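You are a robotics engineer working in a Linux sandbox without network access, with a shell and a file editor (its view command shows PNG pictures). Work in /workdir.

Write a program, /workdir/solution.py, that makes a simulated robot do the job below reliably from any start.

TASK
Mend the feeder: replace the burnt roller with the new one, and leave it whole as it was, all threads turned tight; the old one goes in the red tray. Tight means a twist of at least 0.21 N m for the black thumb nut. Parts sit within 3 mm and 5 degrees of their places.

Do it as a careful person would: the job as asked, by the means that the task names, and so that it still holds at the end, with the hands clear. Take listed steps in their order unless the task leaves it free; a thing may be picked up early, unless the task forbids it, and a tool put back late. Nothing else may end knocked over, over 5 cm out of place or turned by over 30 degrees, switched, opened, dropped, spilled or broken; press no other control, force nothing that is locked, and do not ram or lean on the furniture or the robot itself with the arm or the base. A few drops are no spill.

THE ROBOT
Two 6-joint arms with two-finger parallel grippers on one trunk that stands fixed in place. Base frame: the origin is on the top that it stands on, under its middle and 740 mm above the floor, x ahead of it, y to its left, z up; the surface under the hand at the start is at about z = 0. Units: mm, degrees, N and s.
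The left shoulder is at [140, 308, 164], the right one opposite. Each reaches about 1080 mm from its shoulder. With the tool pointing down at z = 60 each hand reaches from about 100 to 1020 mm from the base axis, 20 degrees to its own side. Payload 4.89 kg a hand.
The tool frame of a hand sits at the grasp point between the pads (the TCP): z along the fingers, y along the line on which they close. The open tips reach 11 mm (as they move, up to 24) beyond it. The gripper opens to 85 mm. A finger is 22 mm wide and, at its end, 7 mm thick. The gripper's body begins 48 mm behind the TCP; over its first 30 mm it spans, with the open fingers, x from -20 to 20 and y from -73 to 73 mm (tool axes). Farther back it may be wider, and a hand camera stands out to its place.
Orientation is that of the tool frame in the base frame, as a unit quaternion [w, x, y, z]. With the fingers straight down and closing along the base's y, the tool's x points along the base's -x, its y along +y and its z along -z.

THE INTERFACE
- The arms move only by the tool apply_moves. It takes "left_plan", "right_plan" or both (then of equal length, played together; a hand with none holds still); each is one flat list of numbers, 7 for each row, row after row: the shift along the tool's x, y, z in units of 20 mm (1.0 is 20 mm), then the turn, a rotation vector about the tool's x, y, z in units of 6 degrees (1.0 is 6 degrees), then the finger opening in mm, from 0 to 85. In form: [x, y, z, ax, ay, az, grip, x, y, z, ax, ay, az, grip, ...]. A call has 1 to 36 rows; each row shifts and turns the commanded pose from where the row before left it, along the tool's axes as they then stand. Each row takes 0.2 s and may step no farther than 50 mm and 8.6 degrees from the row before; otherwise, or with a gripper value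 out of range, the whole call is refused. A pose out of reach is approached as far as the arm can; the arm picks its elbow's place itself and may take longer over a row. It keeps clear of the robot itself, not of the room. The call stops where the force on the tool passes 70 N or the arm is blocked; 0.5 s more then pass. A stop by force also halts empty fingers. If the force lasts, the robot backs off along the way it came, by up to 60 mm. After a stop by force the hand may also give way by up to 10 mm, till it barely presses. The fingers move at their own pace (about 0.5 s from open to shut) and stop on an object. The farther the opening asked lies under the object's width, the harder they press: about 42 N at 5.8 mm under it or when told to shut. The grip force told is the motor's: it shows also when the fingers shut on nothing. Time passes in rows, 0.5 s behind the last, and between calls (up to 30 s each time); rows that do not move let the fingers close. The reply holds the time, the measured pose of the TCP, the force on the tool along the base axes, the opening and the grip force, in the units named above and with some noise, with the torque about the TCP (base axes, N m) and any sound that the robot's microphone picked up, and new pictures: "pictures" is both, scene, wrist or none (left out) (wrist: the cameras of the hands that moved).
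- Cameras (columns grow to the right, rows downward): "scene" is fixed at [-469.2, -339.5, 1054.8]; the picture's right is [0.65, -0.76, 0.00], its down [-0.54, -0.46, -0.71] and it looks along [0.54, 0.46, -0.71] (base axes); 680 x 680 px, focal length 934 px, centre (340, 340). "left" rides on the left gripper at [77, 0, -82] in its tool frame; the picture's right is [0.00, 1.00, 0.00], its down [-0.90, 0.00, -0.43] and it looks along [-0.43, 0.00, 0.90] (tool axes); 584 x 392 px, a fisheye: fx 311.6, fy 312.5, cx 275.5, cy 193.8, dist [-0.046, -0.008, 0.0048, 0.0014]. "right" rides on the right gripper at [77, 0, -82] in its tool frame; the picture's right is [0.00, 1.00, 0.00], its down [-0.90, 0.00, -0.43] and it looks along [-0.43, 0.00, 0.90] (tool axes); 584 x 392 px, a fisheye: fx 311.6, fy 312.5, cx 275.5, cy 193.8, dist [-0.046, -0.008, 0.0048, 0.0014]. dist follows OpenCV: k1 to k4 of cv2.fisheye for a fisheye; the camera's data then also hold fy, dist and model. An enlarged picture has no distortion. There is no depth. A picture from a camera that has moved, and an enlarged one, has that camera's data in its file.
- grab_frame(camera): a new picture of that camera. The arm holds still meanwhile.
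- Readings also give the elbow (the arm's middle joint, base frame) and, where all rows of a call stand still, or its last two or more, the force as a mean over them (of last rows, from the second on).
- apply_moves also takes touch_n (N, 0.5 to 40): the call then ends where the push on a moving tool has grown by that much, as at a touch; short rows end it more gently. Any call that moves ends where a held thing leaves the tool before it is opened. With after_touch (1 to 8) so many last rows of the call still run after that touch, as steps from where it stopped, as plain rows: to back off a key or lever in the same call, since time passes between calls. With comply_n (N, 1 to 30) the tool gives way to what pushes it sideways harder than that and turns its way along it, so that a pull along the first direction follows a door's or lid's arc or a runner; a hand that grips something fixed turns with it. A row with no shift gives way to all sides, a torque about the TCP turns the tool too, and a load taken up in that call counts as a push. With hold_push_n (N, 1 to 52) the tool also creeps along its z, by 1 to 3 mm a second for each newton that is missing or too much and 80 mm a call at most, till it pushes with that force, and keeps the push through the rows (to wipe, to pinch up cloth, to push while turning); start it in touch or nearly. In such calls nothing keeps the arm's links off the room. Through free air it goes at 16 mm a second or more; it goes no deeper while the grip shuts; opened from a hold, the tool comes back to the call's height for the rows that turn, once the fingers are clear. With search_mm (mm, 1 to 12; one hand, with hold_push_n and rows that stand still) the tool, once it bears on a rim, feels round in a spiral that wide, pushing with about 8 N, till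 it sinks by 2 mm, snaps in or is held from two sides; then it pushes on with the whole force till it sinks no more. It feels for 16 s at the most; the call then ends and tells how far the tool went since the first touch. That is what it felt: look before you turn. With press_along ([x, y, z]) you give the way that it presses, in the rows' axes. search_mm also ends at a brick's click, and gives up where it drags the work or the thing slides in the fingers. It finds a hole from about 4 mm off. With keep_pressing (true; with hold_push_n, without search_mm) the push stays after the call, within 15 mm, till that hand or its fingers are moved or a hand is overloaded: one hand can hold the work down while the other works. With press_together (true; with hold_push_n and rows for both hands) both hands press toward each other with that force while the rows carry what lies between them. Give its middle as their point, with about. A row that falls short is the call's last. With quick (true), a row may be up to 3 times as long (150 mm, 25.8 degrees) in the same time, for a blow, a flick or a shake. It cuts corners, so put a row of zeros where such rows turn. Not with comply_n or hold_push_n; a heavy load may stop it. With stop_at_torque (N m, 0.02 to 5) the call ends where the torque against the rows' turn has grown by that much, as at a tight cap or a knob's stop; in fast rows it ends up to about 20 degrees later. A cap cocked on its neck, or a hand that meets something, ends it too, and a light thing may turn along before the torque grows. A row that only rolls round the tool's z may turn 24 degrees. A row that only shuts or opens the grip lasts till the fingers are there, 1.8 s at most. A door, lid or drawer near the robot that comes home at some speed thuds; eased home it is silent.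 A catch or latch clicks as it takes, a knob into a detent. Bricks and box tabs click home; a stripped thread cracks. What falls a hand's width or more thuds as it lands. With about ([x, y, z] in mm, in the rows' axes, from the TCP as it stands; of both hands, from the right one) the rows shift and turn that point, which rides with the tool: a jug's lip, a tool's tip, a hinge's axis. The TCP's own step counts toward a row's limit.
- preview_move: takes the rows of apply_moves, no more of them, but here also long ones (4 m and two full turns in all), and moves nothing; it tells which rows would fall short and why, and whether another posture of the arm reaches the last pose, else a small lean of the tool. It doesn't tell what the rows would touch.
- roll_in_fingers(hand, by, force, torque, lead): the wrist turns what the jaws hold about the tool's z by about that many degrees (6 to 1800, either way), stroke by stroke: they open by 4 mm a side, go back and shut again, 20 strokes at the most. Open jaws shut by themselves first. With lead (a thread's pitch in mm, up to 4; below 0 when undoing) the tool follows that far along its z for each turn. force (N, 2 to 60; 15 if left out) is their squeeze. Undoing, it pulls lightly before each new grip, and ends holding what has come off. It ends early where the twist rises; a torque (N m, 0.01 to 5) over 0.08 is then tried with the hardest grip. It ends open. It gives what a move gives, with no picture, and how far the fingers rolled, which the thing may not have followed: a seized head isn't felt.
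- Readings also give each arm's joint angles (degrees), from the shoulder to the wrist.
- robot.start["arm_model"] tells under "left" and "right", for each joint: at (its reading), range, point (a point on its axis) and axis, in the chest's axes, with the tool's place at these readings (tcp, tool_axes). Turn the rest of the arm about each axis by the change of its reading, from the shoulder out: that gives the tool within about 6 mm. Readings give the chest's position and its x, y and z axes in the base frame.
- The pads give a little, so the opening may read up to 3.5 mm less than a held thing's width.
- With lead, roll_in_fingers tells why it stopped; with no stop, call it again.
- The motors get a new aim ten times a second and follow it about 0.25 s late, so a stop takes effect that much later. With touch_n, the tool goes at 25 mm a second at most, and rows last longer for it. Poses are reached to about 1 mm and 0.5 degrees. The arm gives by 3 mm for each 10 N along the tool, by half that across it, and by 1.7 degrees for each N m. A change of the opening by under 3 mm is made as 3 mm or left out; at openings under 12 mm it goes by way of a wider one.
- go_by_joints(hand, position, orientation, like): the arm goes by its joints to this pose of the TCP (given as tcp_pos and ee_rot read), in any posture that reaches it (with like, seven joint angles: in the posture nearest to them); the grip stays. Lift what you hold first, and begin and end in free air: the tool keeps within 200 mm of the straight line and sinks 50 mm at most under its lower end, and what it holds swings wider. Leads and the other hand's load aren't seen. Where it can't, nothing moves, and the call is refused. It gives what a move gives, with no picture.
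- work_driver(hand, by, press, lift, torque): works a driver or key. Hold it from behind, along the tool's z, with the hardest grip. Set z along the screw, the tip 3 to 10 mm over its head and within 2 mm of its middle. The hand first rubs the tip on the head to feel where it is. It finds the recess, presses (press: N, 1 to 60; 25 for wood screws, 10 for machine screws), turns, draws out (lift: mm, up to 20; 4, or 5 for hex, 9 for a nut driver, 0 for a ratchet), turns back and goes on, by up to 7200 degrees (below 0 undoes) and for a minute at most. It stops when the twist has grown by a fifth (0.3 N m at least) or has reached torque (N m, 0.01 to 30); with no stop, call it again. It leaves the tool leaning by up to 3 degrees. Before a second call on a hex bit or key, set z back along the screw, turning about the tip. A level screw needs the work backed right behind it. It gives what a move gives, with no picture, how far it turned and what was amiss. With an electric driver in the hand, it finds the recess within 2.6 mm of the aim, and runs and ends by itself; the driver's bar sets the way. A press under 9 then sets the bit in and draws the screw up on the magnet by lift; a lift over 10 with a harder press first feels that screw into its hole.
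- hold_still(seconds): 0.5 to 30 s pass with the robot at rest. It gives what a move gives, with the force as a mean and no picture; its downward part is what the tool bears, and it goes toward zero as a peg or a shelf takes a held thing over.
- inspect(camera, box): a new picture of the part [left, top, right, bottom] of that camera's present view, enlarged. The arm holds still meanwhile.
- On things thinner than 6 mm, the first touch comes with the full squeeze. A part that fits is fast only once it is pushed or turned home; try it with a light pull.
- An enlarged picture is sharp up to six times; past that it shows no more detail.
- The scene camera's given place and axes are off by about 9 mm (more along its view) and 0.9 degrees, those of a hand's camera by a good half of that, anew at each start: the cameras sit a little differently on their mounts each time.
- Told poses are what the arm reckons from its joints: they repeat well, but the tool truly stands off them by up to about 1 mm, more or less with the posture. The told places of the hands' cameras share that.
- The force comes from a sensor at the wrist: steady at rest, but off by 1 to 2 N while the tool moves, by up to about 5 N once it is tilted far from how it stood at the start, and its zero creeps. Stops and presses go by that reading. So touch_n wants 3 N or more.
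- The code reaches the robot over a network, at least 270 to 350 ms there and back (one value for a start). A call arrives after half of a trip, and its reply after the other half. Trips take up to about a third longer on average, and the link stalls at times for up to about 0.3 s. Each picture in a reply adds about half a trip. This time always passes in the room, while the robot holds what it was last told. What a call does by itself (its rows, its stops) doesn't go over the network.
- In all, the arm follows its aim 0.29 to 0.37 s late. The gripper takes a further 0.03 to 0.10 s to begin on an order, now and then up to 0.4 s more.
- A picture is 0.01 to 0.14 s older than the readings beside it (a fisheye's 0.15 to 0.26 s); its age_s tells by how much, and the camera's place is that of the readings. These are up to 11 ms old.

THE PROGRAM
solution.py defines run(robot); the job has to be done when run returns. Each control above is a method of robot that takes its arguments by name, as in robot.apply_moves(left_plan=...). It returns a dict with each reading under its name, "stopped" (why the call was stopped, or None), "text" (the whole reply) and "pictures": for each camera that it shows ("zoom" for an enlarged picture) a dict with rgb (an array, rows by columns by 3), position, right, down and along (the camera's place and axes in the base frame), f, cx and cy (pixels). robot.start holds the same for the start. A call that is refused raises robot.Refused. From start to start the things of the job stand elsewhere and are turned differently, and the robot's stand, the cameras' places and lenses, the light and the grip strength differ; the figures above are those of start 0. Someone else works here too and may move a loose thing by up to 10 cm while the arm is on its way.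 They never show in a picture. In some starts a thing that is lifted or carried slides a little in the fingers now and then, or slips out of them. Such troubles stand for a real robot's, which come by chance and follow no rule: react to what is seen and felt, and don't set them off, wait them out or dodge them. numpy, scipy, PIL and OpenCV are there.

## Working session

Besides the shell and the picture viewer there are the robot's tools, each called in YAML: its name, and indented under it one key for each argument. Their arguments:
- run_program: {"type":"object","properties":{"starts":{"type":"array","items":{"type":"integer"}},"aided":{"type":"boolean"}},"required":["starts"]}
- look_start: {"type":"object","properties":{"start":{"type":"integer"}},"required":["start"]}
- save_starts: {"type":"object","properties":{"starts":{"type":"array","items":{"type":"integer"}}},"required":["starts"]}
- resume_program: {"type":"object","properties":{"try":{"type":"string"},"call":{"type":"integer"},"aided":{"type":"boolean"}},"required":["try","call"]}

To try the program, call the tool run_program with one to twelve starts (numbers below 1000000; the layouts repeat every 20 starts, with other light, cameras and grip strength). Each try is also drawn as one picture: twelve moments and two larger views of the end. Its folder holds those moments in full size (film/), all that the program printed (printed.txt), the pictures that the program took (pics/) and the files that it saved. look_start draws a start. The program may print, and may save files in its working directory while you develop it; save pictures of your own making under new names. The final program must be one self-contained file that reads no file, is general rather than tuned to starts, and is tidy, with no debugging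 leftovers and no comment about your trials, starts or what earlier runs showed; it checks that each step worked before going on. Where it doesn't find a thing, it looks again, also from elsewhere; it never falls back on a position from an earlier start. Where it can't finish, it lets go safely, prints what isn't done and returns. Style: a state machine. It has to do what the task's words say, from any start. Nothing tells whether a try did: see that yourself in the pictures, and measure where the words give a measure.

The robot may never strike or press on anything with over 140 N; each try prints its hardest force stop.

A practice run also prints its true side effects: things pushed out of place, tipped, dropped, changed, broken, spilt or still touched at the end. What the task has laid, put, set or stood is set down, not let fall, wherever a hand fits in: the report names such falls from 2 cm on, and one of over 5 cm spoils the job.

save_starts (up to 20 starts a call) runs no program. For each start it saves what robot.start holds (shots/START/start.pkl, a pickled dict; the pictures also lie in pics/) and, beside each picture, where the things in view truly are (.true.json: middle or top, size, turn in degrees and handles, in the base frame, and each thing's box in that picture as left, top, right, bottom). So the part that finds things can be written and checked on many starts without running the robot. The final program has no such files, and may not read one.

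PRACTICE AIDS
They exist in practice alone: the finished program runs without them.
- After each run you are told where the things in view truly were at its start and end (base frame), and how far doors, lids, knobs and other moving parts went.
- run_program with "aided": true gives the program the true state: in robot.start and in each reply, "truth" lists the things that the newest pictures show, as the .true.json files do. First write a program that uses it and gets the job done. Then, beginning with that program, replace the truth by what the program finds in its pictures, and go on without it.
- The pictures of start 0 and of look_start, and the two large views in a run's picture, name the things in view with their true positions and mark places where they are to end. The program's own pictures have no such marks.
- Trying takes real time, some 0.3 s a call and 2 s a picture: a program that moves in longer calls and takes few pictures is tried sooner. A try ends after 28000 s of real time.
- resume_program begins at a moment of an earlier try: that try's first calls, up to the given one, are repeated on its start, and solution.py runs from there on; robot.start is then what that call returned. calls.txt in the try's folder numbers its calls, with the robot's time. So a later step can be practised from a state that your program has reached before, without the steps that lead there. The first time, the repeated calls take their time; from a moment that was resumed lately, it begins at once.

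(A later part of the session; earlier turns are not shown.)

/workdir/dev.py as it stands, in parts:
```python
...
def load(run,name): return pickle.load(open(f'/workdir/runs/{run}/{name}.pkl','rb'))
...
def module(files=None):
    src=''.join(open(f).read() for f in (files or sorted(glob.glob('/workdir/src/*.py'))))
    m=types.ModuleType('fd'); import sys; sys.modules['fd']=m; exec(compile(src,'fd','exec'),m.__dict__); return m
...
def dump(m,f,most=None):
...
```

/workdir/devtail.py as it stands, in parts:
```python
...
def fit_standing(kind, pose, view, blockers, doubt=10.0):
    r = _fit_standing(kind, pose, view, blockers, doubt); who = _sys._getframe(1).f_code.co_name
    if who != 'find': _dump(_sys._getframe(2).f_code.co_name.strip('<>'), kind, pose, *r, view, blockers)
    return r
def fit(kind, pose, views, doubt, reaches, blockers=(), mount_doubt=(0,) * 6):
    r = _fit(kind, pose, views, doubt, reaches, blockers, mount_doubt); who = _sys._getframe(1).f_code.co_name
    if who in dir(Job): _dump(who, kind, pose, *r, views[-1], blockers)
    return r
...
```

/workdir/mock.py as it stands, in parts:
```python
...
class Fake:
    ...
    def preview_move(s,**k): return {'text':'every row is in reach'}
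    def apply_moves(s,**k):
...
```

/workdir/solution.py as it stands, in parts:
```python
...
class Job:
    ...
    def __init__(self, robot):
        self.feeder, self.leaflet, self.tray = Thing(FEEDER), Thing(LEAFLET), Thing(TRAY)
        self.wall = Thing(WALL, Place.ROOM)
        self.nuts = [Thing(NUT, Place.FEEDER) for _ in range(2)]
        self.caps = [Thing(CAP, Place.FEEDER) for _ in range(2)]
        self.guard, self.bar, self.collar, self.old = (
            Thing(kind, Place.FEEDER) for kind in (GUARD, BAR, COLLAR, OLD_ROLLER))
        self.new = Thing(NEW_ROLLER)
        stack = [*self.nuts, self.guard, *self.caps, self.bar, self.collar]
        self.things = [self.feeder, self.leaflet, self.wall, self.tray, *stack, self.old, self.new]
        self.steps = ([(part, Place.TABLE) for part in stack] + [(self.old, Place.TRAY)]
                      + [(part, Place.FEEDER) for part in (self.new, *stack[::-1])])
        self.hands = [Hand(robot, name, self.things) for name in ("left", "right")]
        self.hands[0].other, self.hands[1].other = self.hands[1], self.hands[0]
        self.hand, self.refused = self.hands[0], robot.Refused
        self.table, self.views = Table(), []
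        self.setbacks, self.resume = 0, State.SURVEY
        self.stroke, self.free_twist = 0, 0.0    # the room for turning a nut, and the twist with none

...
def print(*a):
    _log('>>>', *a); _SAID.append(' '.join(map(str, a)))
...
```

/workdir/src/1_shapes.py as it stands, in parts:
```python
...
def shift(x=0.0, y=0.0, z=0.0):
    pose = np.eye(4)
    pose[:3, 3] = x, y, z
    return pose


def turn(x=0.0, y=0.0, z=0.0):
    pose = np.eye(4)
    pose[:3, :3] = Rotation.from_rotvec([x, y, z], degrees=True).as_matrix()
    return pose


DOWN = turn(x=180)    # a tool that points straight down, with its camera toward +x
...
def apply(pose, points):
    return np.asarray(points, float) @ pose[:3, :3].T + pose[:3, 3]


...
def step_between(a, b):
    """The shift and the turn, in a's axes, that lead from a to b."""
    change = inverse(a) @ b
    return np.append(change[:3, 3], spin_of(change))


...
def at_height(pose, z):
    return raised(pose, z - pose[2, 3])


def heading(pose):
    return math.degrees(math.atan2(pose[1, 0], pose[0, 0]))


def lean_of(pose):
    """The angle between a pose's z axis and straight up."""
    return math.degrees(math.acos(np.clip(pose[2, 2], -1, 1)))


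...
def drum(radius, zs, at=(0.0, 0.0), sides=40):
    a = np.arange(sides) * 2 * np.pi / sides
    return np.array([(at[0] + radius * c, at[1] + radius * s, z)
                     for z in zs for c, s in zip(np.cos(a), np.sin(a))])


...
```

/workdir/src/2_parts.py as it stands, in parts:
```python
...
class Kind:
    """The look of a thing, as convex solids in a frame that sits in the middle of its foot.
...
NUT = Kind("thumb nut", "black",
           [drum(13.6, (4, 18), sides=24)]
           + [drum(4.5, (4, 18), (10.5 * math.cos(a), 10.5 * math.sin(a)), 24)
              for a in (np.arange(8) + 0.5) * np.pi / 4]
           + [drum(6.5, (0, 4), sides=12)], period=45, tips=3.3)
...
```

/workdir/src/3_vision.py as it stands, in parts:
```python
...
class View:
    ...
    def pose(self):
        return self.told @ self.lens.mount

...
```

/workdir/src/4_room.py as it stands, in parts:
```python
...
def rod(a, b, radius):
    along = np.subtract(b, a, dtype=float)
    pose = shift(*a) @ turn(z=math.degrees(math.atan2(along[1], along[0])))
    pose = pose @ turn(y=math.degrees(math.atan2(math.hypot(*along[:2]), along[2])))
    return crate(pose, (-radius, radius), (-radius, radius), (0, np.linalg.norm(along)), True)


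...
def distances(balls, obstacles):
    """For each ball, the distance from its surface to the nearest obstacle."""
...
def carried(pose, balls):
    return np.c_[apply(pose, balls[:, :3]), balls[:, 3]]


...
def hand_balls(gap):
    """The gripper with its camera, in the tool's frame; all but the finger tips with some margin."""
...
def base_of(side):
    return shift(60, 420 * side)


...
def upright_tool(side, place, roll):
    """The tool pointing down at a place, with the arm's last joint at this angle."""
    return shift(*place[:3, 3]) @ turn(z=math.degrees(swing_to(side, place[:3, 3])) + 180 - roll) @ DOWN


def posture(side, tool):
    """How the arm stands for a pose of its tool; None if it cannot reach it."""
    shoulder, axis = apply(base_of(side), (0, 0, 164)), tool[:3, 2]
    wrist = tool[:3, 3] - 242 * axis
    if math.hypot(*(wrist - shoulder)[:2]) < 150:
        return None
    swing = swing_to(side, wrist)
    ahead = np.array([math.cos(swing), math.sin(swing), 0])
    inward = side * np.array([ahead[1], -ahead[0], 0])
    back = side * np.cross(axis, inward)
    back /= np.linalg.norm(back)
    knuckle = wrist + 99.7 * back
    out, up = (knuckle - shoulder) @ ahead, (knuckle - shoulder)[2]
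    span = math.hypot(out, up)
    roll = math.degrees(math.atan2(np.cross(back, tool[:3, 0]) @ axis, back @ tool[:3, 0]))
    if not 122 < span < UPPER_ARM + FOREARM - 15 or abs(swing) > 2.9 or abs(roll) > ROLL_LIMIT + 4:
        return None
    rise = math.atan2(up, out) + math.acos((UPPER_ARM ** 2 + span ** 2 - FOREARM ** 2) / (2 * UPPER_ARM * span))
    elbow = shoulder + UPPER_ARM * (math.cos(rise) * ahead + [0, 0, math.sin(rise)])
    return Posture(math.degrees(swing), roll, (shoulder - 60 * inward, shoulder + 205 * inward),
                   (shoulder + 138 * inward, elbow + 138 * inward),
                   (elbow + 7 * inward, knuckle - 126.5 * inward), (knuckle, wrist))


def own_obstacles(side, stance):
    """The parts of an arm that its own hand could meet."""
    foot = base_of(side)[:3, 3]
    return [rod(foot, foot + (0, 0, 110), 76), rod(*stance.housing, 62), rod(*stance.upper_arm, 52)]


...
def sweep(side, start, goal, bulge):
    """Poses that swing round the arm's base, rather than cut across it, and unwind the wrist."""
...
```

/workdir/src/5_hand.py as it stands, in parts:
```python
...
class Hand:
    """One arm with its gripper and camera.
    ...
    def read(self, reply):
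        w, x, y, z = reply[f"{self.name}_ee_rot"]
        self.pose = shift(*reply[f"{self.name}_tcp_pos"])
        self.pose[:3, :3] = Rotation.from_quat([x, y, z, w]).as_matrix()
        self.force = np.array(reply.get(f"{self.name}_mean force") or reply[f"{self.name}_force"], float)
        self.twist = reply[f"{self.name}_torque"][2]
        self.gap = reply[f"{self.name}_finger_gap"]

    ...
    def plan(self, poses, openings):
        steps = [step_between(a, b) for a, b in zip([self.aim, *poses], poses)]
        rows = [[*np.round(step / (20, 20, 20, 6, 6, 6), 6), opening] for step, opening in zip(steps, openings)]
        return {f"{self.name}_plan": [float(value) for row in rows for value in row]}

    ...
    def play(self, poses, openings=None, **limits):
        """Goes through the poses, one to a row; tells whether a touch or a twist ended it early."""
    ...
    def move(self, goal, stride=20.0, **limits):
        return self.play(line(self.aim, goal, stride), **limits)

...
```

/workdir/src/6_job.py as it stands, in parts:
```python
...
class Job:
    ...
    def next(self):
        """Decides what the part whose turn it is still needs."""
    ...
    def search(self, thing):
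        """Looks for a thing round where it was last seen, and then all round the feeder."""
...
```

View /workdir/v/a.png

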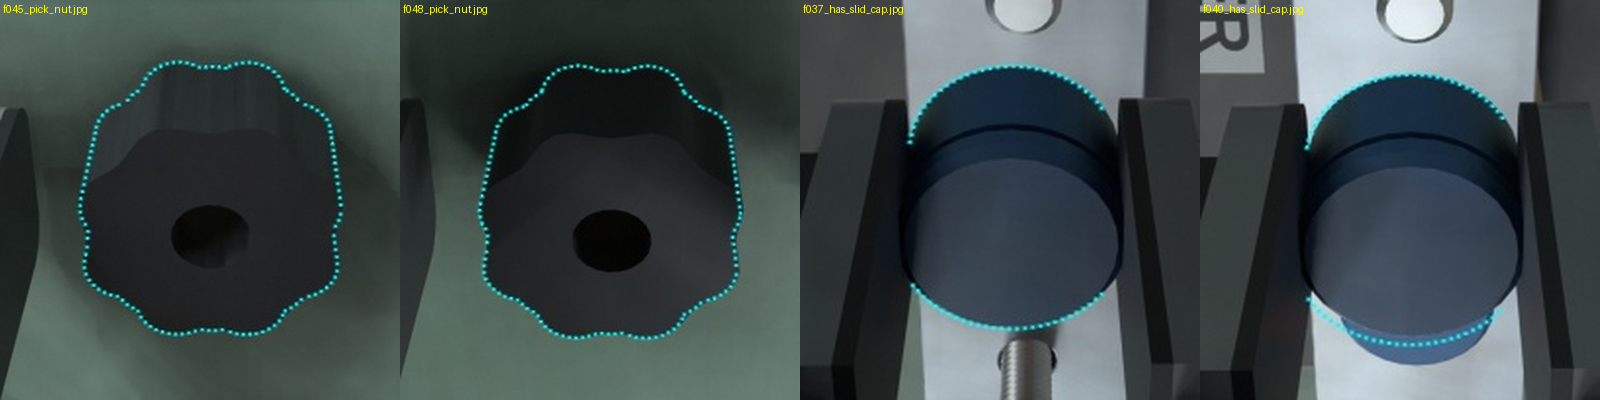

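```bash
cd /workdir && n=$(grep -n "slipped" runs/012_start0/log.txt | head -1 | cut -d: -f1); sed -n "$((n-4)),+22p" runs/012_start0/log.txt | cut -c1-220; python3 -c "
import pickle; d=pickle.load(open('/workdir/runs/010_start0/cal0.pkl','rb')); print(d['state']['left_ee_rot'])"
cp solution.py /tmp/sol_dev.py
cat src/1_shapes.py src/2_parts.py src/3_vision.py src/4_room.py src/5_hand.py > solution.py
cat >> solution.py <<'EOF'

import re, pickle
def run(robot):
    hands=[Hand(robot,n,[]) for n in ('left','right')]; hands[0].other,hands[1].other=hands[1],hands[0]
    L,h=hands
    L.move(at_height(L.aim,500))
    h.play(sweep(-1,h.aim,upright_tool(-1,base_of(-1)@turn(z=0)@shift(340,0,300),0),0))
    def raw(rows):
        r=robot.apply_moves(right_plan=[float(x) for row in rows for x in row]); h.read(r); return np.round(h.pose[:3,3],1).tolist(), round(heading(h.pose),2), round(180-lean_of(h.pose),2)
    out=[]
    for name,row in (('z.04',[0,0,.002,0,0,0,85]),('z.078',[0,0,.0039,0,0,0,85]),('rz.02',[0,0,0,0,0,.02/6,85]),('rz.04',[0,0,0,0,0,.04/6,85]),('rz.07',[0,0,0,0,0,.07/6,85])):
        a=raw([[0,0,0,0,0,0,85]])
        for _ in range(3): b=raw([row]*36)
        out.append((name,a,b))
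    for o in out: print(o)
    h.aim=h.pose; res=[]
    for az in (30,-30):
      for z in (30,55,90,140,200,260):
        for lean_out,lean_side in ((0,0),(10,0),(20,0),(30,0),(-10,0),(0,15),(0,-15)):
          for roll in ((0,90,-90,150) if (lean_out,lean_side)==(0,0) else (0,)):
            if az==-30 and (roll or lean_out or lean_side): continue
            poses=[]
            for r in np.linspace(300,130,35):
                t=upright_tool(-1,base_of(-1)@turn(z=az)@shift(r,0,z),roll); p=t[:3,3].copy()
                t=turn(z=az)@turn(x=lean_side,y=lean_out)@turn(z=-az)@shift(*-p)@t; t[:3,3]=p; poses.append(t)
            try: txt=robot.preview_move(**h.plan(poses,[60]*35))['text']
            except robot.Refused as e: txt='REFUSED '+str(e)
            res.append((az,z,lean_out,lean_side,roll,poses,txt))
    pickle.dump(res,open('probe.pkl','wb'))
EOF
sed -i 's/hands\[0\].other, self.hands/hands[0].other, self.hands/' solution.py; python3 -c "compile(open('/workdir/solution.py').read(),'s','exec')"
```

```text
74 t230 unscrew l18 [270.2, 157.7, 130.3] y-50.2 l0.1 F [0.48, 0.08, 0.14] T [-0.02, 0.12, 0.01] g 29.2 41.6  
75 t233 take_up<unscrew l8 [269.9, 157.9, 159.2] y-50.3 l0.1 F [0.1, 0.4, 0.2] T [-0.04, 0.0, -0.01] g 29.2 41.4 {'touch_n': 40} 
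77 t238 park l14 [160.3, 159.7, 119.4] y-134.4 l0.2 F [1.1, -0.4, 0.3] T [0.07, 0.15, 0.02] g 29.2 41.7  
79 t243 set_down<park l20 [160.5, 159.7, 42.8] y-134.4 l0.2 F [0.4, 0.3, 1.3] T [-0.04, 0.03, 0.02] g 0.0 33.6 {'touch_n': 6} stopped in row 18 (left hand): the held thing left the tool; the commanded pose is now the mea
>>> Setback in PARK: the thumb nut slipped out of the fingers.
80 t250 recover l29 [161.1, 160.2, 184.7] y-134.4 l0.2 F [-0.1, -0.3, 1.2] T [0.05, -0.02, 0.0] g 0.0 34.1 {'touch_n': 30} 
81 t252 locate l1 [161.1, 160.2, 184.6] y-134.4 l0.2 F [-0.04, -0.46, 1.27] T [0.11, -0.02, 0.0] g 85.3 0.0  
83 t254 search<locate l7 [152.5, 150.5, 319.2] y-134.8 l10.0 F [1.7, -0.6, 0.9] T [0.06, 0.25, 0.03] g 85.3 0.1  
>>> Found the thumb nut on the table.
>>> The thumb nut is on the table.
85 t257 reach_for<pick l1 [152.5, 150.6, 319.1] y-134.8 l9.9 F [1.64, -0.51, 0.8] T [0.05, 0.26, 0.03] g 60.5 0.0  
87 t260 reach_for<pick l9 [269.3, 249.4, 208.1] y-89.8 l0.1 F [0.4, -0.2, 1.0] T [0.04, 0.04, 0.01] g 60.5 0.0  
   FIT f006_confirm_guard sup 0.94 step [0.35, -0.08, 0.0, 0.0, 0.0, -0.05] at [269.4, 249.4, 88.0] -89.8 [([270.0, 250.0, 100.0], -90.0, 0)]
89 t263 go_down_on<pick l2 [269.5, 249.3, 192.7] y-89.8 l0.3 F [0.1, 0.0, 1.4] T [-0.01, 0.02, -0.02] g 60.5 0.1  
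90 t267 go_down_on<pick l15 [269.9, 249.3, 117.6] y-89.8 l0.3 F [0.3, 0.4, 0.8] T [-0.06, 0.06, 0.02] g 60.5 0.0 {'touch_n': 8} 
   FIT f007_pick_guard sup 0.90 step [0.05, -0.59, 0.0, 0.0, 0.0, -0.02] at [268.8, 249.3, 88.0] -89.9 [([270.0, 250.0, 100.0], -90.0, 0)]
92 t270 close_on<pick l1 [269.8, 249.3, 117.8] y-89.8 l0.2 F [-0.01, 0.22, 1.4] T [0.21, 0.1, 0.06] g 43.5 41.9  
93 t273 take_up<pick l11 [269.2, 249.2, 159.1] y-89.8 l0.2 F [-0.3, 0.6, -0.4] T [-0.1, -0.03, -0.01] g 43.5 41.2 {'touch_n': 40} 
95 t278 park l17 [359.7, 60.0, 119.6] y-179.9 l0.3 F [0.1, 0.2, 0.4] T [-0.01, 0.02, 0.02] g 43.5 41.6  
97 t284 set_down<park l19 [360.1, 59.8, 36.0] y-179.9 l0.3 F [0.2, 0.2, -0.2] T [-0.04, 0.04, 0.0] g 43.5 41.4 {'touch_n': 6} 
98 t287 set_down<park l11 [360.6, 59.7, 29.8] y-179.9 l0.1 F [0.7, -0.5, 1.2] T [0.06, -0.05, 0.0] g 43.5 41.4 {'touch_n': 4} stopped in row 9 (left hand): the force on the tool changed by as much as was asked; the comma
99 t288 set_down<park l1 [360.6, 59.7, 29.8] y-179.9 l0.1 F [0.45, -0.4, 0.89] T [0.08, 0.06, 0.01] g 60.8 0.1  
100 t291 set_down<park l7 [359.8, 59.9, 120.0] y-179.9 l0.1 F [-0.1, 0.1, 0.4] T [0.01, -0.02, -0.01] g 60.8 0.0  
[0.002, 0.889, -0.457, -0.001]
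```

run_program:
  starts: [13]
  aided: true

```text
start 13: the program ran to its end; ended at 158 s after 88 calls; force stops 0; side effects: none; picture: runs/013_start13/film.png
truly, at the start (base frame, mm): metal drive roller middle [270.0, 72.0, 42.0], turned -90.0 degrees; new roller middle [141.0, 56.0, 24.0], turned 6.0 degrees; bridge bar middle [270.0, 50.0, 83.0], turned -90.0 degrees; orange guard middle [270.0, 50.0, 100.0], turned -90.0 degrees; black thumb nut middle [270.0, 142.0, 100.0], turned -90.0 degrees; black thumb nut middle [270.0, -42.0, 100.0], turned -90.0 degrees; burnt roller middle [270.0, 28.0, 42.0], turned -90.0 degrees; scrap top [296.0, -214.0, 4.0], turned -83.0 degrees; leaflet middle [603.0, -22.0, 133.0], turned -106.0 degrees; red tray middle [296.0, -214.0, 18.0], turned -83.0 degrees
truly, at the end (base frame, mm): metal drive roller middle [270.0, 72.0, 42.0], turned -90.0 degrees; new roller middle [141.0, 56.0, 24.0], turned 6.0 degrees; bridge bar middle [270.0, 50.0, 83.0], turned -90.0 degrees; orange guard middle [270.0, 50.0, 100.0], turned -90.0 degrees; black thumb nut middle [270.0, 142.0, 100.0], turned -90.0 degrees; black thumb nut middle [270.0, -42.0, 100.0], turned -90.0 degrees; burnt roller middle [270.0, 28.0, 42.0], turned -90.0 degrees; scrap top [296.0, -214.0, 4.0], turned -83.0 degrees; red tray middle [296.0, -214.0, 18.0], turned -83.0 degrees
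('z.04', ([399.8, -419.2, 300.3], 157.04, 0.0), ([399.8, -419.2, 300.3], 157.04, 0.0))
('z.078', ([399.8, -419.2, 300.3], 157.04, 0.0), ([400.2, -419.9, 289.9], 157.04, 0.0))
('rz.02', ([400.2, -419.9, 289.9], 157.04, 0.0), ([400.3, -419.9, 289.8], 154.93, 0.0))
('rz.04', ([400.3, -419.9, 289.8], 154.93, 0.0), ([400.4, -419.8, 289.6], 150.45, 0.0))
('rz.07', ([400.4, -419.8, 289.6], 150.45, 0.0), ([399.5, -420.2, 289.2], 143.02, 0.0))
```

```bash
cd /workdir && cat > t7.py <<'EOF'
from dev import *
m=module()
res=pickle.load(open('runs/013_start13/probe.pkl','rb')); rs=np.linspace(300,130,35)
def seg(a,b,c,d):
    A=np.linspace(a,b,40); B=np.linspace(c,d,40); return np.linalg.norm(A[:,None]-B[None],axis=2).min()
for az,z,lo,ls,roll,poses,txt in res:
    g=re.search(r'fall short: row (\d+).*?\(row \d+: ([^;]*);',txt)
    mine=[]
    for p in poses:
        st=m.posture(-1,p); mine.append(m.distances(m.carried(p,m.hand_balls(60)),m.own_obstacles(-1,st)).min() if st else -99)
    k=next((i for i,c in enumerate(mine) if c<0),34)
    if not g: print(az,z,lo,ls,roll,txt[:60]); continue
    i=int(g.group(1))-1; st=m.posture(-1,poses[max(i-1,0)]); sh=m.apply(m.base_of(-1),(0,0,164))
    ex=''
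    if st:
        w=st.wrist[1]; ex=f'wrist-upper {seg(*st.wrist,*st.upper_arm):.0f} wrist-hous {seg(*st.wrist,*st.housing):.0f} fore-hous {seg(st.forearm[1],st.wrist[0],*st.housing):.0f} tool-upper {seg(w,poses[max(i-1,0)][:3,3],*st.upper_arm):.0f} tool-hous {seg(w,poses[max(i-1,0)][:3,3],*st.housing):.0f}'
    if az==30: print(z,lo,ls,roll,f'robot {rs[i]:.0f} mine {rs[k]:.0f}',g.group(2)[-14:],ex)
EOF
python3 t7.py
```

```text
30 0 0 0 robot 240 mine 205 e robot's body wrist-upper 140 wrist-hous 151 fore-hous 151 tool-upper 205 tool-hous 205
30 0 0 90 robot 240 mine 205 e robot's body wrist-upper 140 wrist-hous 151 fore-hous 151 tool-upper 205 tool-hous 205
30 0 0 -90 robot 240 mine 205 e robot's body wrist-upper 140 wrist-hous 151 fore-hous 151 tool-upper 205 tool-hous 205
30 0 0 150 robot 240 mine 205 e robot's body wrist-upper 140 wrist-hous 151 fore-hous 151 tool-upper 205 tool-hous 205
30 10 0 0 robot 195 mine 180 e robot's body wrist-upper 145 wrist-hous 157 fore-hous 157 tool-upper 185 tool-hous 185
30 20 0 0 robot 170 mine 150 e robot's body wrist-upper 162 wrist-hous 176 fore-hous 176 tool-upper 186 tool-hous 183
30 30 0 0 robot 135 mine 130 e robot's body wrist-upper 167 wrist-hous 181 fore-hous 181 tool-upper 174 tool-hous 167
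30 -10 0 0 robot 290 mine 265 e robot's body wrist-upper 135 wrist-hous 147 fore-hous 147 tool-upper 228 tool-hous 228
30 0 15 0 robot 235 mine 220 e robot's body wrist-upper 150 wrist-hous 163 fore-hous 163 tool-upper 187 tool-hous 186
30 0 -15 0 robot 245 mine 215 e robot's body wrist-upper 140 wrist-hous 152 fore-hous 152 tool-upper 229 tool-hous 228
55 0 0 0 robot 225 mine 215 e robot's body wrist-upper 147 wrist-hous 159 fore-hous 159 tool-upper 187 tool-hous 187
55 0 0 90 robot 215 mine 185 e robot's body wrist-upper 141 wrist-hous 153 fore-hous 153 tool-upper 175 tool-hous 175
55 0 0 -90 robot 215 mine 185 e robot's body wrist-upper 141 wrist-hous 153 fore-hous 153 tool-upper 175 tool-hous 175
55 0 0 150 robot 215 mine 185 e robot's body wrist-upper 141 wrist-hous 153 fore-hous 153 tool-upper 175 tool-hous 175
55 10 0 0 robot 195 mine 185 e robot's body wrist-upper 163 wrist-hous 177 fore-hous 177 tool-upper 182 tool-hous 181
55 20 0 0 robot 165 mine 160 e robot's body wrist-upper 175 wrist-hous 190 fore-hous 190 tool-upper 174 tool-hous 170
55 30 0 0 robot 135 mine 130 e robot's body wrist-upper 182 wrist-hous 198 fore-hous 198 tool-upper 165 tool-hous 156
55 -10 0 0 robot 275 mine 235 e robot's body wrist-upper 140 wrist-hous 151 fore-hous 151 tool-upper 214 tool-hous 214
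55 0 15 0 robot 235 mine 225 e robot's body wrist-upper 168 wrist-hous 182 fore-hous 182 tool-upper 183 tool-hous 181
55 0 -15 0 robot 225 mine 185 e robot's body wrist-upper 140 wrist-hous 152 fore-hous 152 tool-upper 210 tool-hous 208
90 0 0 0 robot 215 mine 210 e robot's body wrist-upper 170 wrist-hous 184 fore-hous 184 tool-upper 175 tool-hous 175
90 0 0 90 robot 205 mine 190 e robot's body wrist-upper 165 wrist-hous 179 fore-hous 179 tool-upper 162 tool-hous 162
90 0 0 -90 robot 205 mine 190 e robot's body wrist-upper 165 wrist-hous 179 fore-hous 179 tool-upper 162 tool-hous 162
90 0 0 150 robot 190 mine 185 e robot's body wrist-upper 160 wrist-hous 173 fore-hous 173 tool-upper 142 tool-hous 142
90 10 0 0 robot 185 mine 185 e robot's body wrist-upper 184 wrist-hous 200 fore-hous 200 tool-upper 166 tool-hous 164
90 20 0 0 robot 160 mine 155 e robot's body wrist-upper 197 wrist-hous 215 fore-hous 215 tool-upper 160 tool-hous 155
90 30 0 0 robot 130 mine 130 e robot's body wrist-upper 202 wrist-hous 221 fore-hous 221 tool-upper 149 tool-hous 136
90 -10 0 0 robot 250 mine 240 e robot's body wrist-upper 152 wrist-hous 165 fore-hous 165 tool-upper 187 tool-hous 187
90 0 15 0 robot 225 mine 220 e robot's body wrist-upper 189 wrist-hous 205 fore-hous 205 tool-upper 164 tool-hous 162
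90 0 -15 0 robot 200 mine 185 e robot's body wrist-upper 152 wrist-hous 165 fore-hous 165 tool-upper 187 tool-hous 183
140 0 0 0 robot 195 mine 190 e robot's body wrist-upper 205 wrist-hous 224 fore-hous 223 tool-upper 149 tool-hous 149
140 0 0 90 robot 205 mine 180 e robot's body wrist-upper 207 wrist-hous 227 fore-hous 227 tool-upper 162 tool-hous 162
140 0 0 -90 robot 205 mine 180 e robot's body wrist-upper 207 wrist-hous 227 fore-hous 227 tool-upper 162 tool-hous 162
140 0 0 150 robot 175 mine 165 e robot's body wrist-upper 201 wrist-hous 219 fore-hous 219 tool-upper 121 tool-hous 121
140 10 0 0 robot 160 mine 150 e robot's body wrist-upper 215 wrist-hous 235 fore-hous 235 tool-upper 132 tool-hous 128
140 20 0 0 robot 135 mine 130 e robot's body wrist-upper 223 wrist-hous 246 fore-hous 246 tool-upper 127 tool-hous 115
140 30 0 0 robot 135 mine 130 e robot's body wrist-upper 241 wrist-hous 267 fore-hous 267 tool-upper 139 tool-hous 123
140 -10 0 0 robot 230 mine 225 e robot's body wrist-upper 189 wrist-hous 206 fore-hous 206 tool-upper 166 tool-hous 165
140 0 15 0 robot 195 mine 185 e robot's body wrist-upper 219 wrist-hous 240 fore-hous 240 tool-upper 116 tool-hous 112
140 0 -15 0 robot 175 mine 170 e robot's body wrist-upper 186 wrist-hous 202 fore-hous 202 tool-upper 167 tool-hous 159
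200 0 0 0 robot 155 mine 150 e robot's body wrist-upper 250 wrist-hous 278 fore-hous 278 tool-upper 95 tool-hous 95
200 0 0 90 robot 185 mine 165 e robot's body wrist-upper 251 wrist-hous 280 fore-hous 280 tool-upper 140 tool-hous 140
200 0 0 -90 robot 185 mine 165 e robot's body wrist-upper 251 wrist-hous 280 fore-hous 280 tool-upper 140 tool-hous 140
200 0 0 150 robot 170 mine 155 e robot's body wrist-upper 250 wrist-hous 278 fore-hous 278 tool-upper 119 tool-hous 119
200 10 0 0 robot 135 mine 130 e robot's body wrist-upper 257 wrist-hous 287 fore-hous 287 tool-upper 108 tool-hous 102
200 20 0 0 robot 135 mine 130 e robot's body wrist-upper 269 wrist-hous 303 fore-hous 303 tool-upper 130 tool-hous 118
30 200 30 0 0 every row is in reach
200 -10 0 0 robot 185 mine 190 e robot's body 
200 0 15 0 robot 180 mine 175 e robot's body wrist-upper 264 wrist-hous 295 fore-hous 296 tool-upper 98 tool-hous 94
200 0 -15 0 robot 135 mine 135 e robot's body wrist-upper 231 wrist-hous 255 fore-hous 255 tool-upper 130 tool-hous 118
30 260 0 0 0 every row is in reach
260 0 0 90 robot 140 mine 150 e robot's body 
260 0 0 -90 robot 140 mine 145 e robot's body 
260 0 0 150 robot 130 mine 145 e robot's body 
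30 260 10 0 0 every row is in reach
30 260 20 0 0 every row is in reach
30 260 30 0 0 every row is in reach
260 -10 0 0 robot 170 mine 190 m this posture 
260 0 15 0 robot 130 mine 135 e robot's body 
30 260 0 -15 0 every row is in reach
```

```bash
cd /workdir && cat > t7.py <<'EOF'
from dev import *
m=module()
res=pickle.load(open('runs/013_start13/probe.pkl','rb')); rs=np.linspace(300,130,35)
for hr,ur in ((62,52),(70,62),(72,68),(74,72),(66,72)):
  d=[]
  for az,z,lo,ls,roll,poses,txt in res:
    g=re.search(r'fall short: row (\d+)',txt); i=int(g.group(1))-1 if g else 34
    mine=[]
    for p in poses:
        st=m.posture(-1,p); foot=m.base_of(-1)[:3,3]
        mine.append(m.distances(m.carried(p,m.hand_balls(60)),[m.rod(foot,foot+(0,0,110),76),m.rod(*st.housing,hr),m.rod(*st.upper_arm,ur)]).min() if st else -99)
    k=next((i for i,c in enumerate(mine) if c<0),34); d.append(int(rs[k]-rs[i]))
  print(hr,ur,sorted(d)[:14],np.mean(d).round(1),max(d))
EOF
sed -i 's/if not 122 < span/if not 155 < span/' src/4_room.py; python3 t7.py
cat src/1_shapes.py src/2_parts.py src/3_vision.py src/4_room.py src/5_hand.py > solution.py
cat >> solution.py <<'EOF'

def run(robot):
    hands=[Hand(robot,n,[]) for n in ('left','right')]; hands[0].other,hands[1].other=hands[1],hands[0]
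    L,h=hands
    h.move(shift(*h.aim[:3,3])@turn(z=135)@DOWN)
    def raw(rows):
        r=robot.apply_moves(right_plan=[float(x) for row in rows for x in row]); h.read(r); return np.round(h.pose[:3,3],1).tolist()
    for name,row in (('x.06',[.003,0,0,0,0,0,85]),('xy.045',[.00225,.00225,0,0,0,0,85])):
        a=raw([[0,0,0,0,0,0,85]])
        for _ in range(2): b=raw([row]*36)
        print(name,a,b)
EOF
```

```text
62 52 [-40, -25, -25, -20, -20, -20, -15, -15, -15, -15, -10, -10, -10, -10] -3.3 20
70 62 [-40, -20, -20, -15, -15, -10, -10, -10, -10, -5, -5, -5, -5, -5] -0.4 20
72 68 [-35, -15, -15, -15, -15, -10, -10, -10, -5, -5, -5, -5, -5, -5] 0.8 20
74 72 [-35, -15, -15, -10, -10, -10, -10, -5, -5, -5, -5, -5, -5, -5] 1.5 20
66 72 [-40, -20, -20, -15, -15, -15, -15, -15, -10, -10, -10, -10, -5, -5] -1.4 20
```

run_program:
  starts: [13]
  aided: true

```text
start 13: the program ran to its end; ended at 37 s after 7 calls; force stops 0; side effects: none; picture: runs/014_start13/film.png
truly, at the start (base frame, mm): metal drive roller middle [270.0, 72.0, 42.0], turned -90.0 degrees; new roller middle [141.0, 56.0, 24.0], turned 6.0 degrees; bridge bar middle [270.0, 50.0, 83.0], turned -90.0 degrees; orange guard middle [270.0, 50.0, 100.0], turned -90.0 degrees; black thumb nut middle [270.0, 142.0, 100.0], turned -90.0 degrees; black thumb nut middle [270.0, -42.0, 100.0], turned -90.0 degrees; burnt roller middle [270.0, 28.0, 42.0], turned -90.0 degrees; scrap top [296.0, -214.0, 4.0], turned -83.0 degrees; leaflet middle [603.0, -22.0, 133.0], turned -106.0 degrees; red tray middle [296.0, -214.0, 18.0], turned -83.0 degrees
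truly, at the end (base frame, mm): metal drive roller middle [270.0, 72.0, 42.0], turned -90.0 degrees; new roller middle [141.0, 56.0, 24.0], turned 6.0 degrees; bridge bar middle [270.0, 50.0, 83.0], turned -90.0 degrees; orange guard middle [270.0, 50.0, 100.0], turned -90.0 degrees; black thumb nut middle [270.0, 142.0, 100.0], turned -90.0 degrees; black thumb nut middle [270.0, -42.0, 100.0], turned -90.0 degrees; burnt roller middle [270.0, 28.0, 42.0], turned -90.0 degrees; scrap top [296.0, -214.0, 4.0], turned -83.0 degrees; leaflet middle [603.0, -22.0, 133.0], turned -106.0 degrees; red tray middle [296.0, -214.0, 18.0], turned -83.0 degrees
x.06 [532.1, -177.9, 329.7] [527.7, -172.8, 329.4]
xy.045 [527.7, -172.8, 329.4] [527.7, -172.8, 329.4]
```

```bash
cd /workdir && cat > t6.py <<'EOF'
from dev import *
import math
m=module(); np.set_printoptions(precision=2,suppress=True,linewidth=200)
L=lambda pat:[dump(m,f,5) for f in sorted(glob.glob('runs/012_start[015]/f*'+pat+'.pkl')+glob.glob('runs/012_start13/f*'+pat+'.pkl'))]
def ev(K,D): return np.array([m.fit_standing(K,p0,v,b,2.5)[1] for v,_,p0,p,b in D])
def hs(K,D):
    R=[m.fit(K,p0,[v],(4,.5,4,.5,6,.5),(5,3,1.5,1,.7)) for v,_,p0,p,b in D]
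    S=np.array([m.step_between(d[2],r[0]) for d,r in zip(D,R)]); return 'x',S[:,0],'z',S[:,2],'sup',np.array([r[1] for r in R])
D=L('pick_nut'); D=D[:3]+D[10:13]+D[20:23]; D2=L('confirm_nut')[::5]+L('unscrew_nut')
for dr,hole in ((0,0),(.3,0),(.5,0),(.3,4.2),(.3,4.0),(.3,4.5)):
    K=m.Kind('n','black',m.NUT.solids,period=45,drab=dr,holes=[m.drum(hole,(18,))] if hole else ()); print('nut',dr,hole,ev(K,D),ev(K,D2))
D=L('has_slid_cap'); D2=L('pick_cap')[::2]; D3=L('confirm_cap')[::3]
for dr,a,z,r in ((0,11,14,11),(.3,11,14,11),(.3,11,10,10.5),(.3,11,12,10.3),(.3,11,9,10.2),(.3,10.8,10,10.4),(.5,11,10,10.5)):
    K=m.Kind('c','blue',[np.vstack([m.drum(a,(0,z)),m.drum(r,(14,))])],drab=dr); print('cap',dr,a,z,r,*hs(K,D)); print('     ',ev(K,D2),ev(K,D3))
EOF
python3 t6.py
```

```text
nut 0 0 [0.93 0.3  0.29 0.67 0.27 0.35 0.64 0.24 0.15] [0.26 0.63 0.64 0.36 0.84 0.85 0.63 0.67 0.65]
nut 0.3 0 [0.98 0.95 0.96 0.98 0.94 0.9  0.9  0.92 0.92] [0.37 0.94 0.95 0.35 0.95 0.94 0.94 0.9  0.87]
nut 0.5 0 [0.98 0.95 0.97 0.98 0.96 0.92 0.92 0.95 0.94] [0.41 0.94 0.98 0.39 0.97 0.98 0.94 0.92 0.88]
nut 0.3 4.2 [0.99 0.96 0.97 0.96 0.95 0.93 0.93 0.93 0.94] [0.44 0.95 0.96 0.37 0.96 0.96 0.95 0.92 0.89]
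nut 0.3 4.0 [0.91 0.88 0.89 0.87 0.87 0.84 0.85 0.86 0.86] [0.46 0.9  0.9  0.36 0.91 0.91 0.89 0.9  0.87]
nut 0.3 4.5 [0.99 0.96 0.97 0.94 0.96 0.93 0.93 0.93 0.95] [0.38 0.95 0.96 0.35 0.96 0.96 0.94 0.92 0.9 ]
cap 0 11 14 11 x [-0.67 -1.12 -0.09  0.59 -1.35 -0.46 -0.97] z [-1.11 -1.26 -0.99  1.78 -1.54 -1.66 -1.86] sup [1.   1.   0.47 0.5  1.   0.98 1.  ]
      [1.   0.9  0.8  0.83 0.97 0.68 0.68] [0.99 0.9  0.92 0.99 0.97 0.95 0.96]
cap 0.3 11 14 11 x [-0.67 -1.12 -0.17  0.32 -1.35 -0.46 -0.97] z [-1.11 -1.26 -1.26  1.23 -1.54 -1.66 -1.86] sup [1.   1.   0.98 0.58 1.   0.98 1.  ]
      [1.   0.97 0.89 0.88 0.97 0.92 0.75] [0.99 0.97 0.92 0.99 0.97 0.95 0.96]
cap 0.3 11 10 10.5 x [ 0.41 -0.15  0.65 -0.27 -0.41  0.4  -0.05] z [ 0.47  0.25  0.2   0.06  0.05 -0.12 -0.28] sup [1.   1.   1.   0.95 1.   1.   1.  ]
      [0.91 0.92 0.78 0.91 0.92 0.94 0.95] [0.96 0.94 0.86 0.95 0.96 0.97 0.96]
cap 0.3 11 12 10.3 x [ 0.81  0.26  0.98  0.06 -0.09  0.74  0.34] z [1.08 0.87 0.76 0.65 0.64 0.5  0.37] sup [1.   1.   1.   0.95 1.   1.   1.  ]
      [0.88 0.92 0.78 0.94 0.9  0.91 0.93] [0.99 0.96 0.74 0.99 0.89 0.95 0.96]
cap 0.3 11 9 10.2 x [1.03 0.47 1.18 0.3  0.09 0.91 0.58] z [1.4  1.18 1.08 1.01 0.95 0.81 0.73] sup [1.   1.   1.   0.95 0.98 0.98 1.  ]
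      [0.84 0.87 0.7  0.87 0.83 0.82 0.88] [0.64 0.81 0.6  0.81 0.73 0.8  0.79]
cap 0.3 10.8 10 10.4 x [1.28 0.74 1.45 0.5  0.33 1.21 0.7 ] z [1.41 1.21 1.1  0.97 0.97 0.85 0.63] sup [1.   1.   1.   0.95 1.   0.98 1.  ]
      [0.75 0.89 0.6  0.88 0.85 0.85 0.92] [0.79 0.82 0.57 0.87 0.75 0.78 0.78]
cap 0.5 11 10 10.5 x [ 0.41 -0.15  0.75 -0.19 -0.41  0.4  -0.05] z [ 0.48  0.25  0.26  0.13  0.05 -0.12 -0.28] sup [1.   1.   1.   0.95 1.   1.   1.  ]
      [0.9  0.91 0.82 0.92 0.92 0.93 0.97] [0.95 0.96 0.85 0.95 0.96 0.97 0.99]
```

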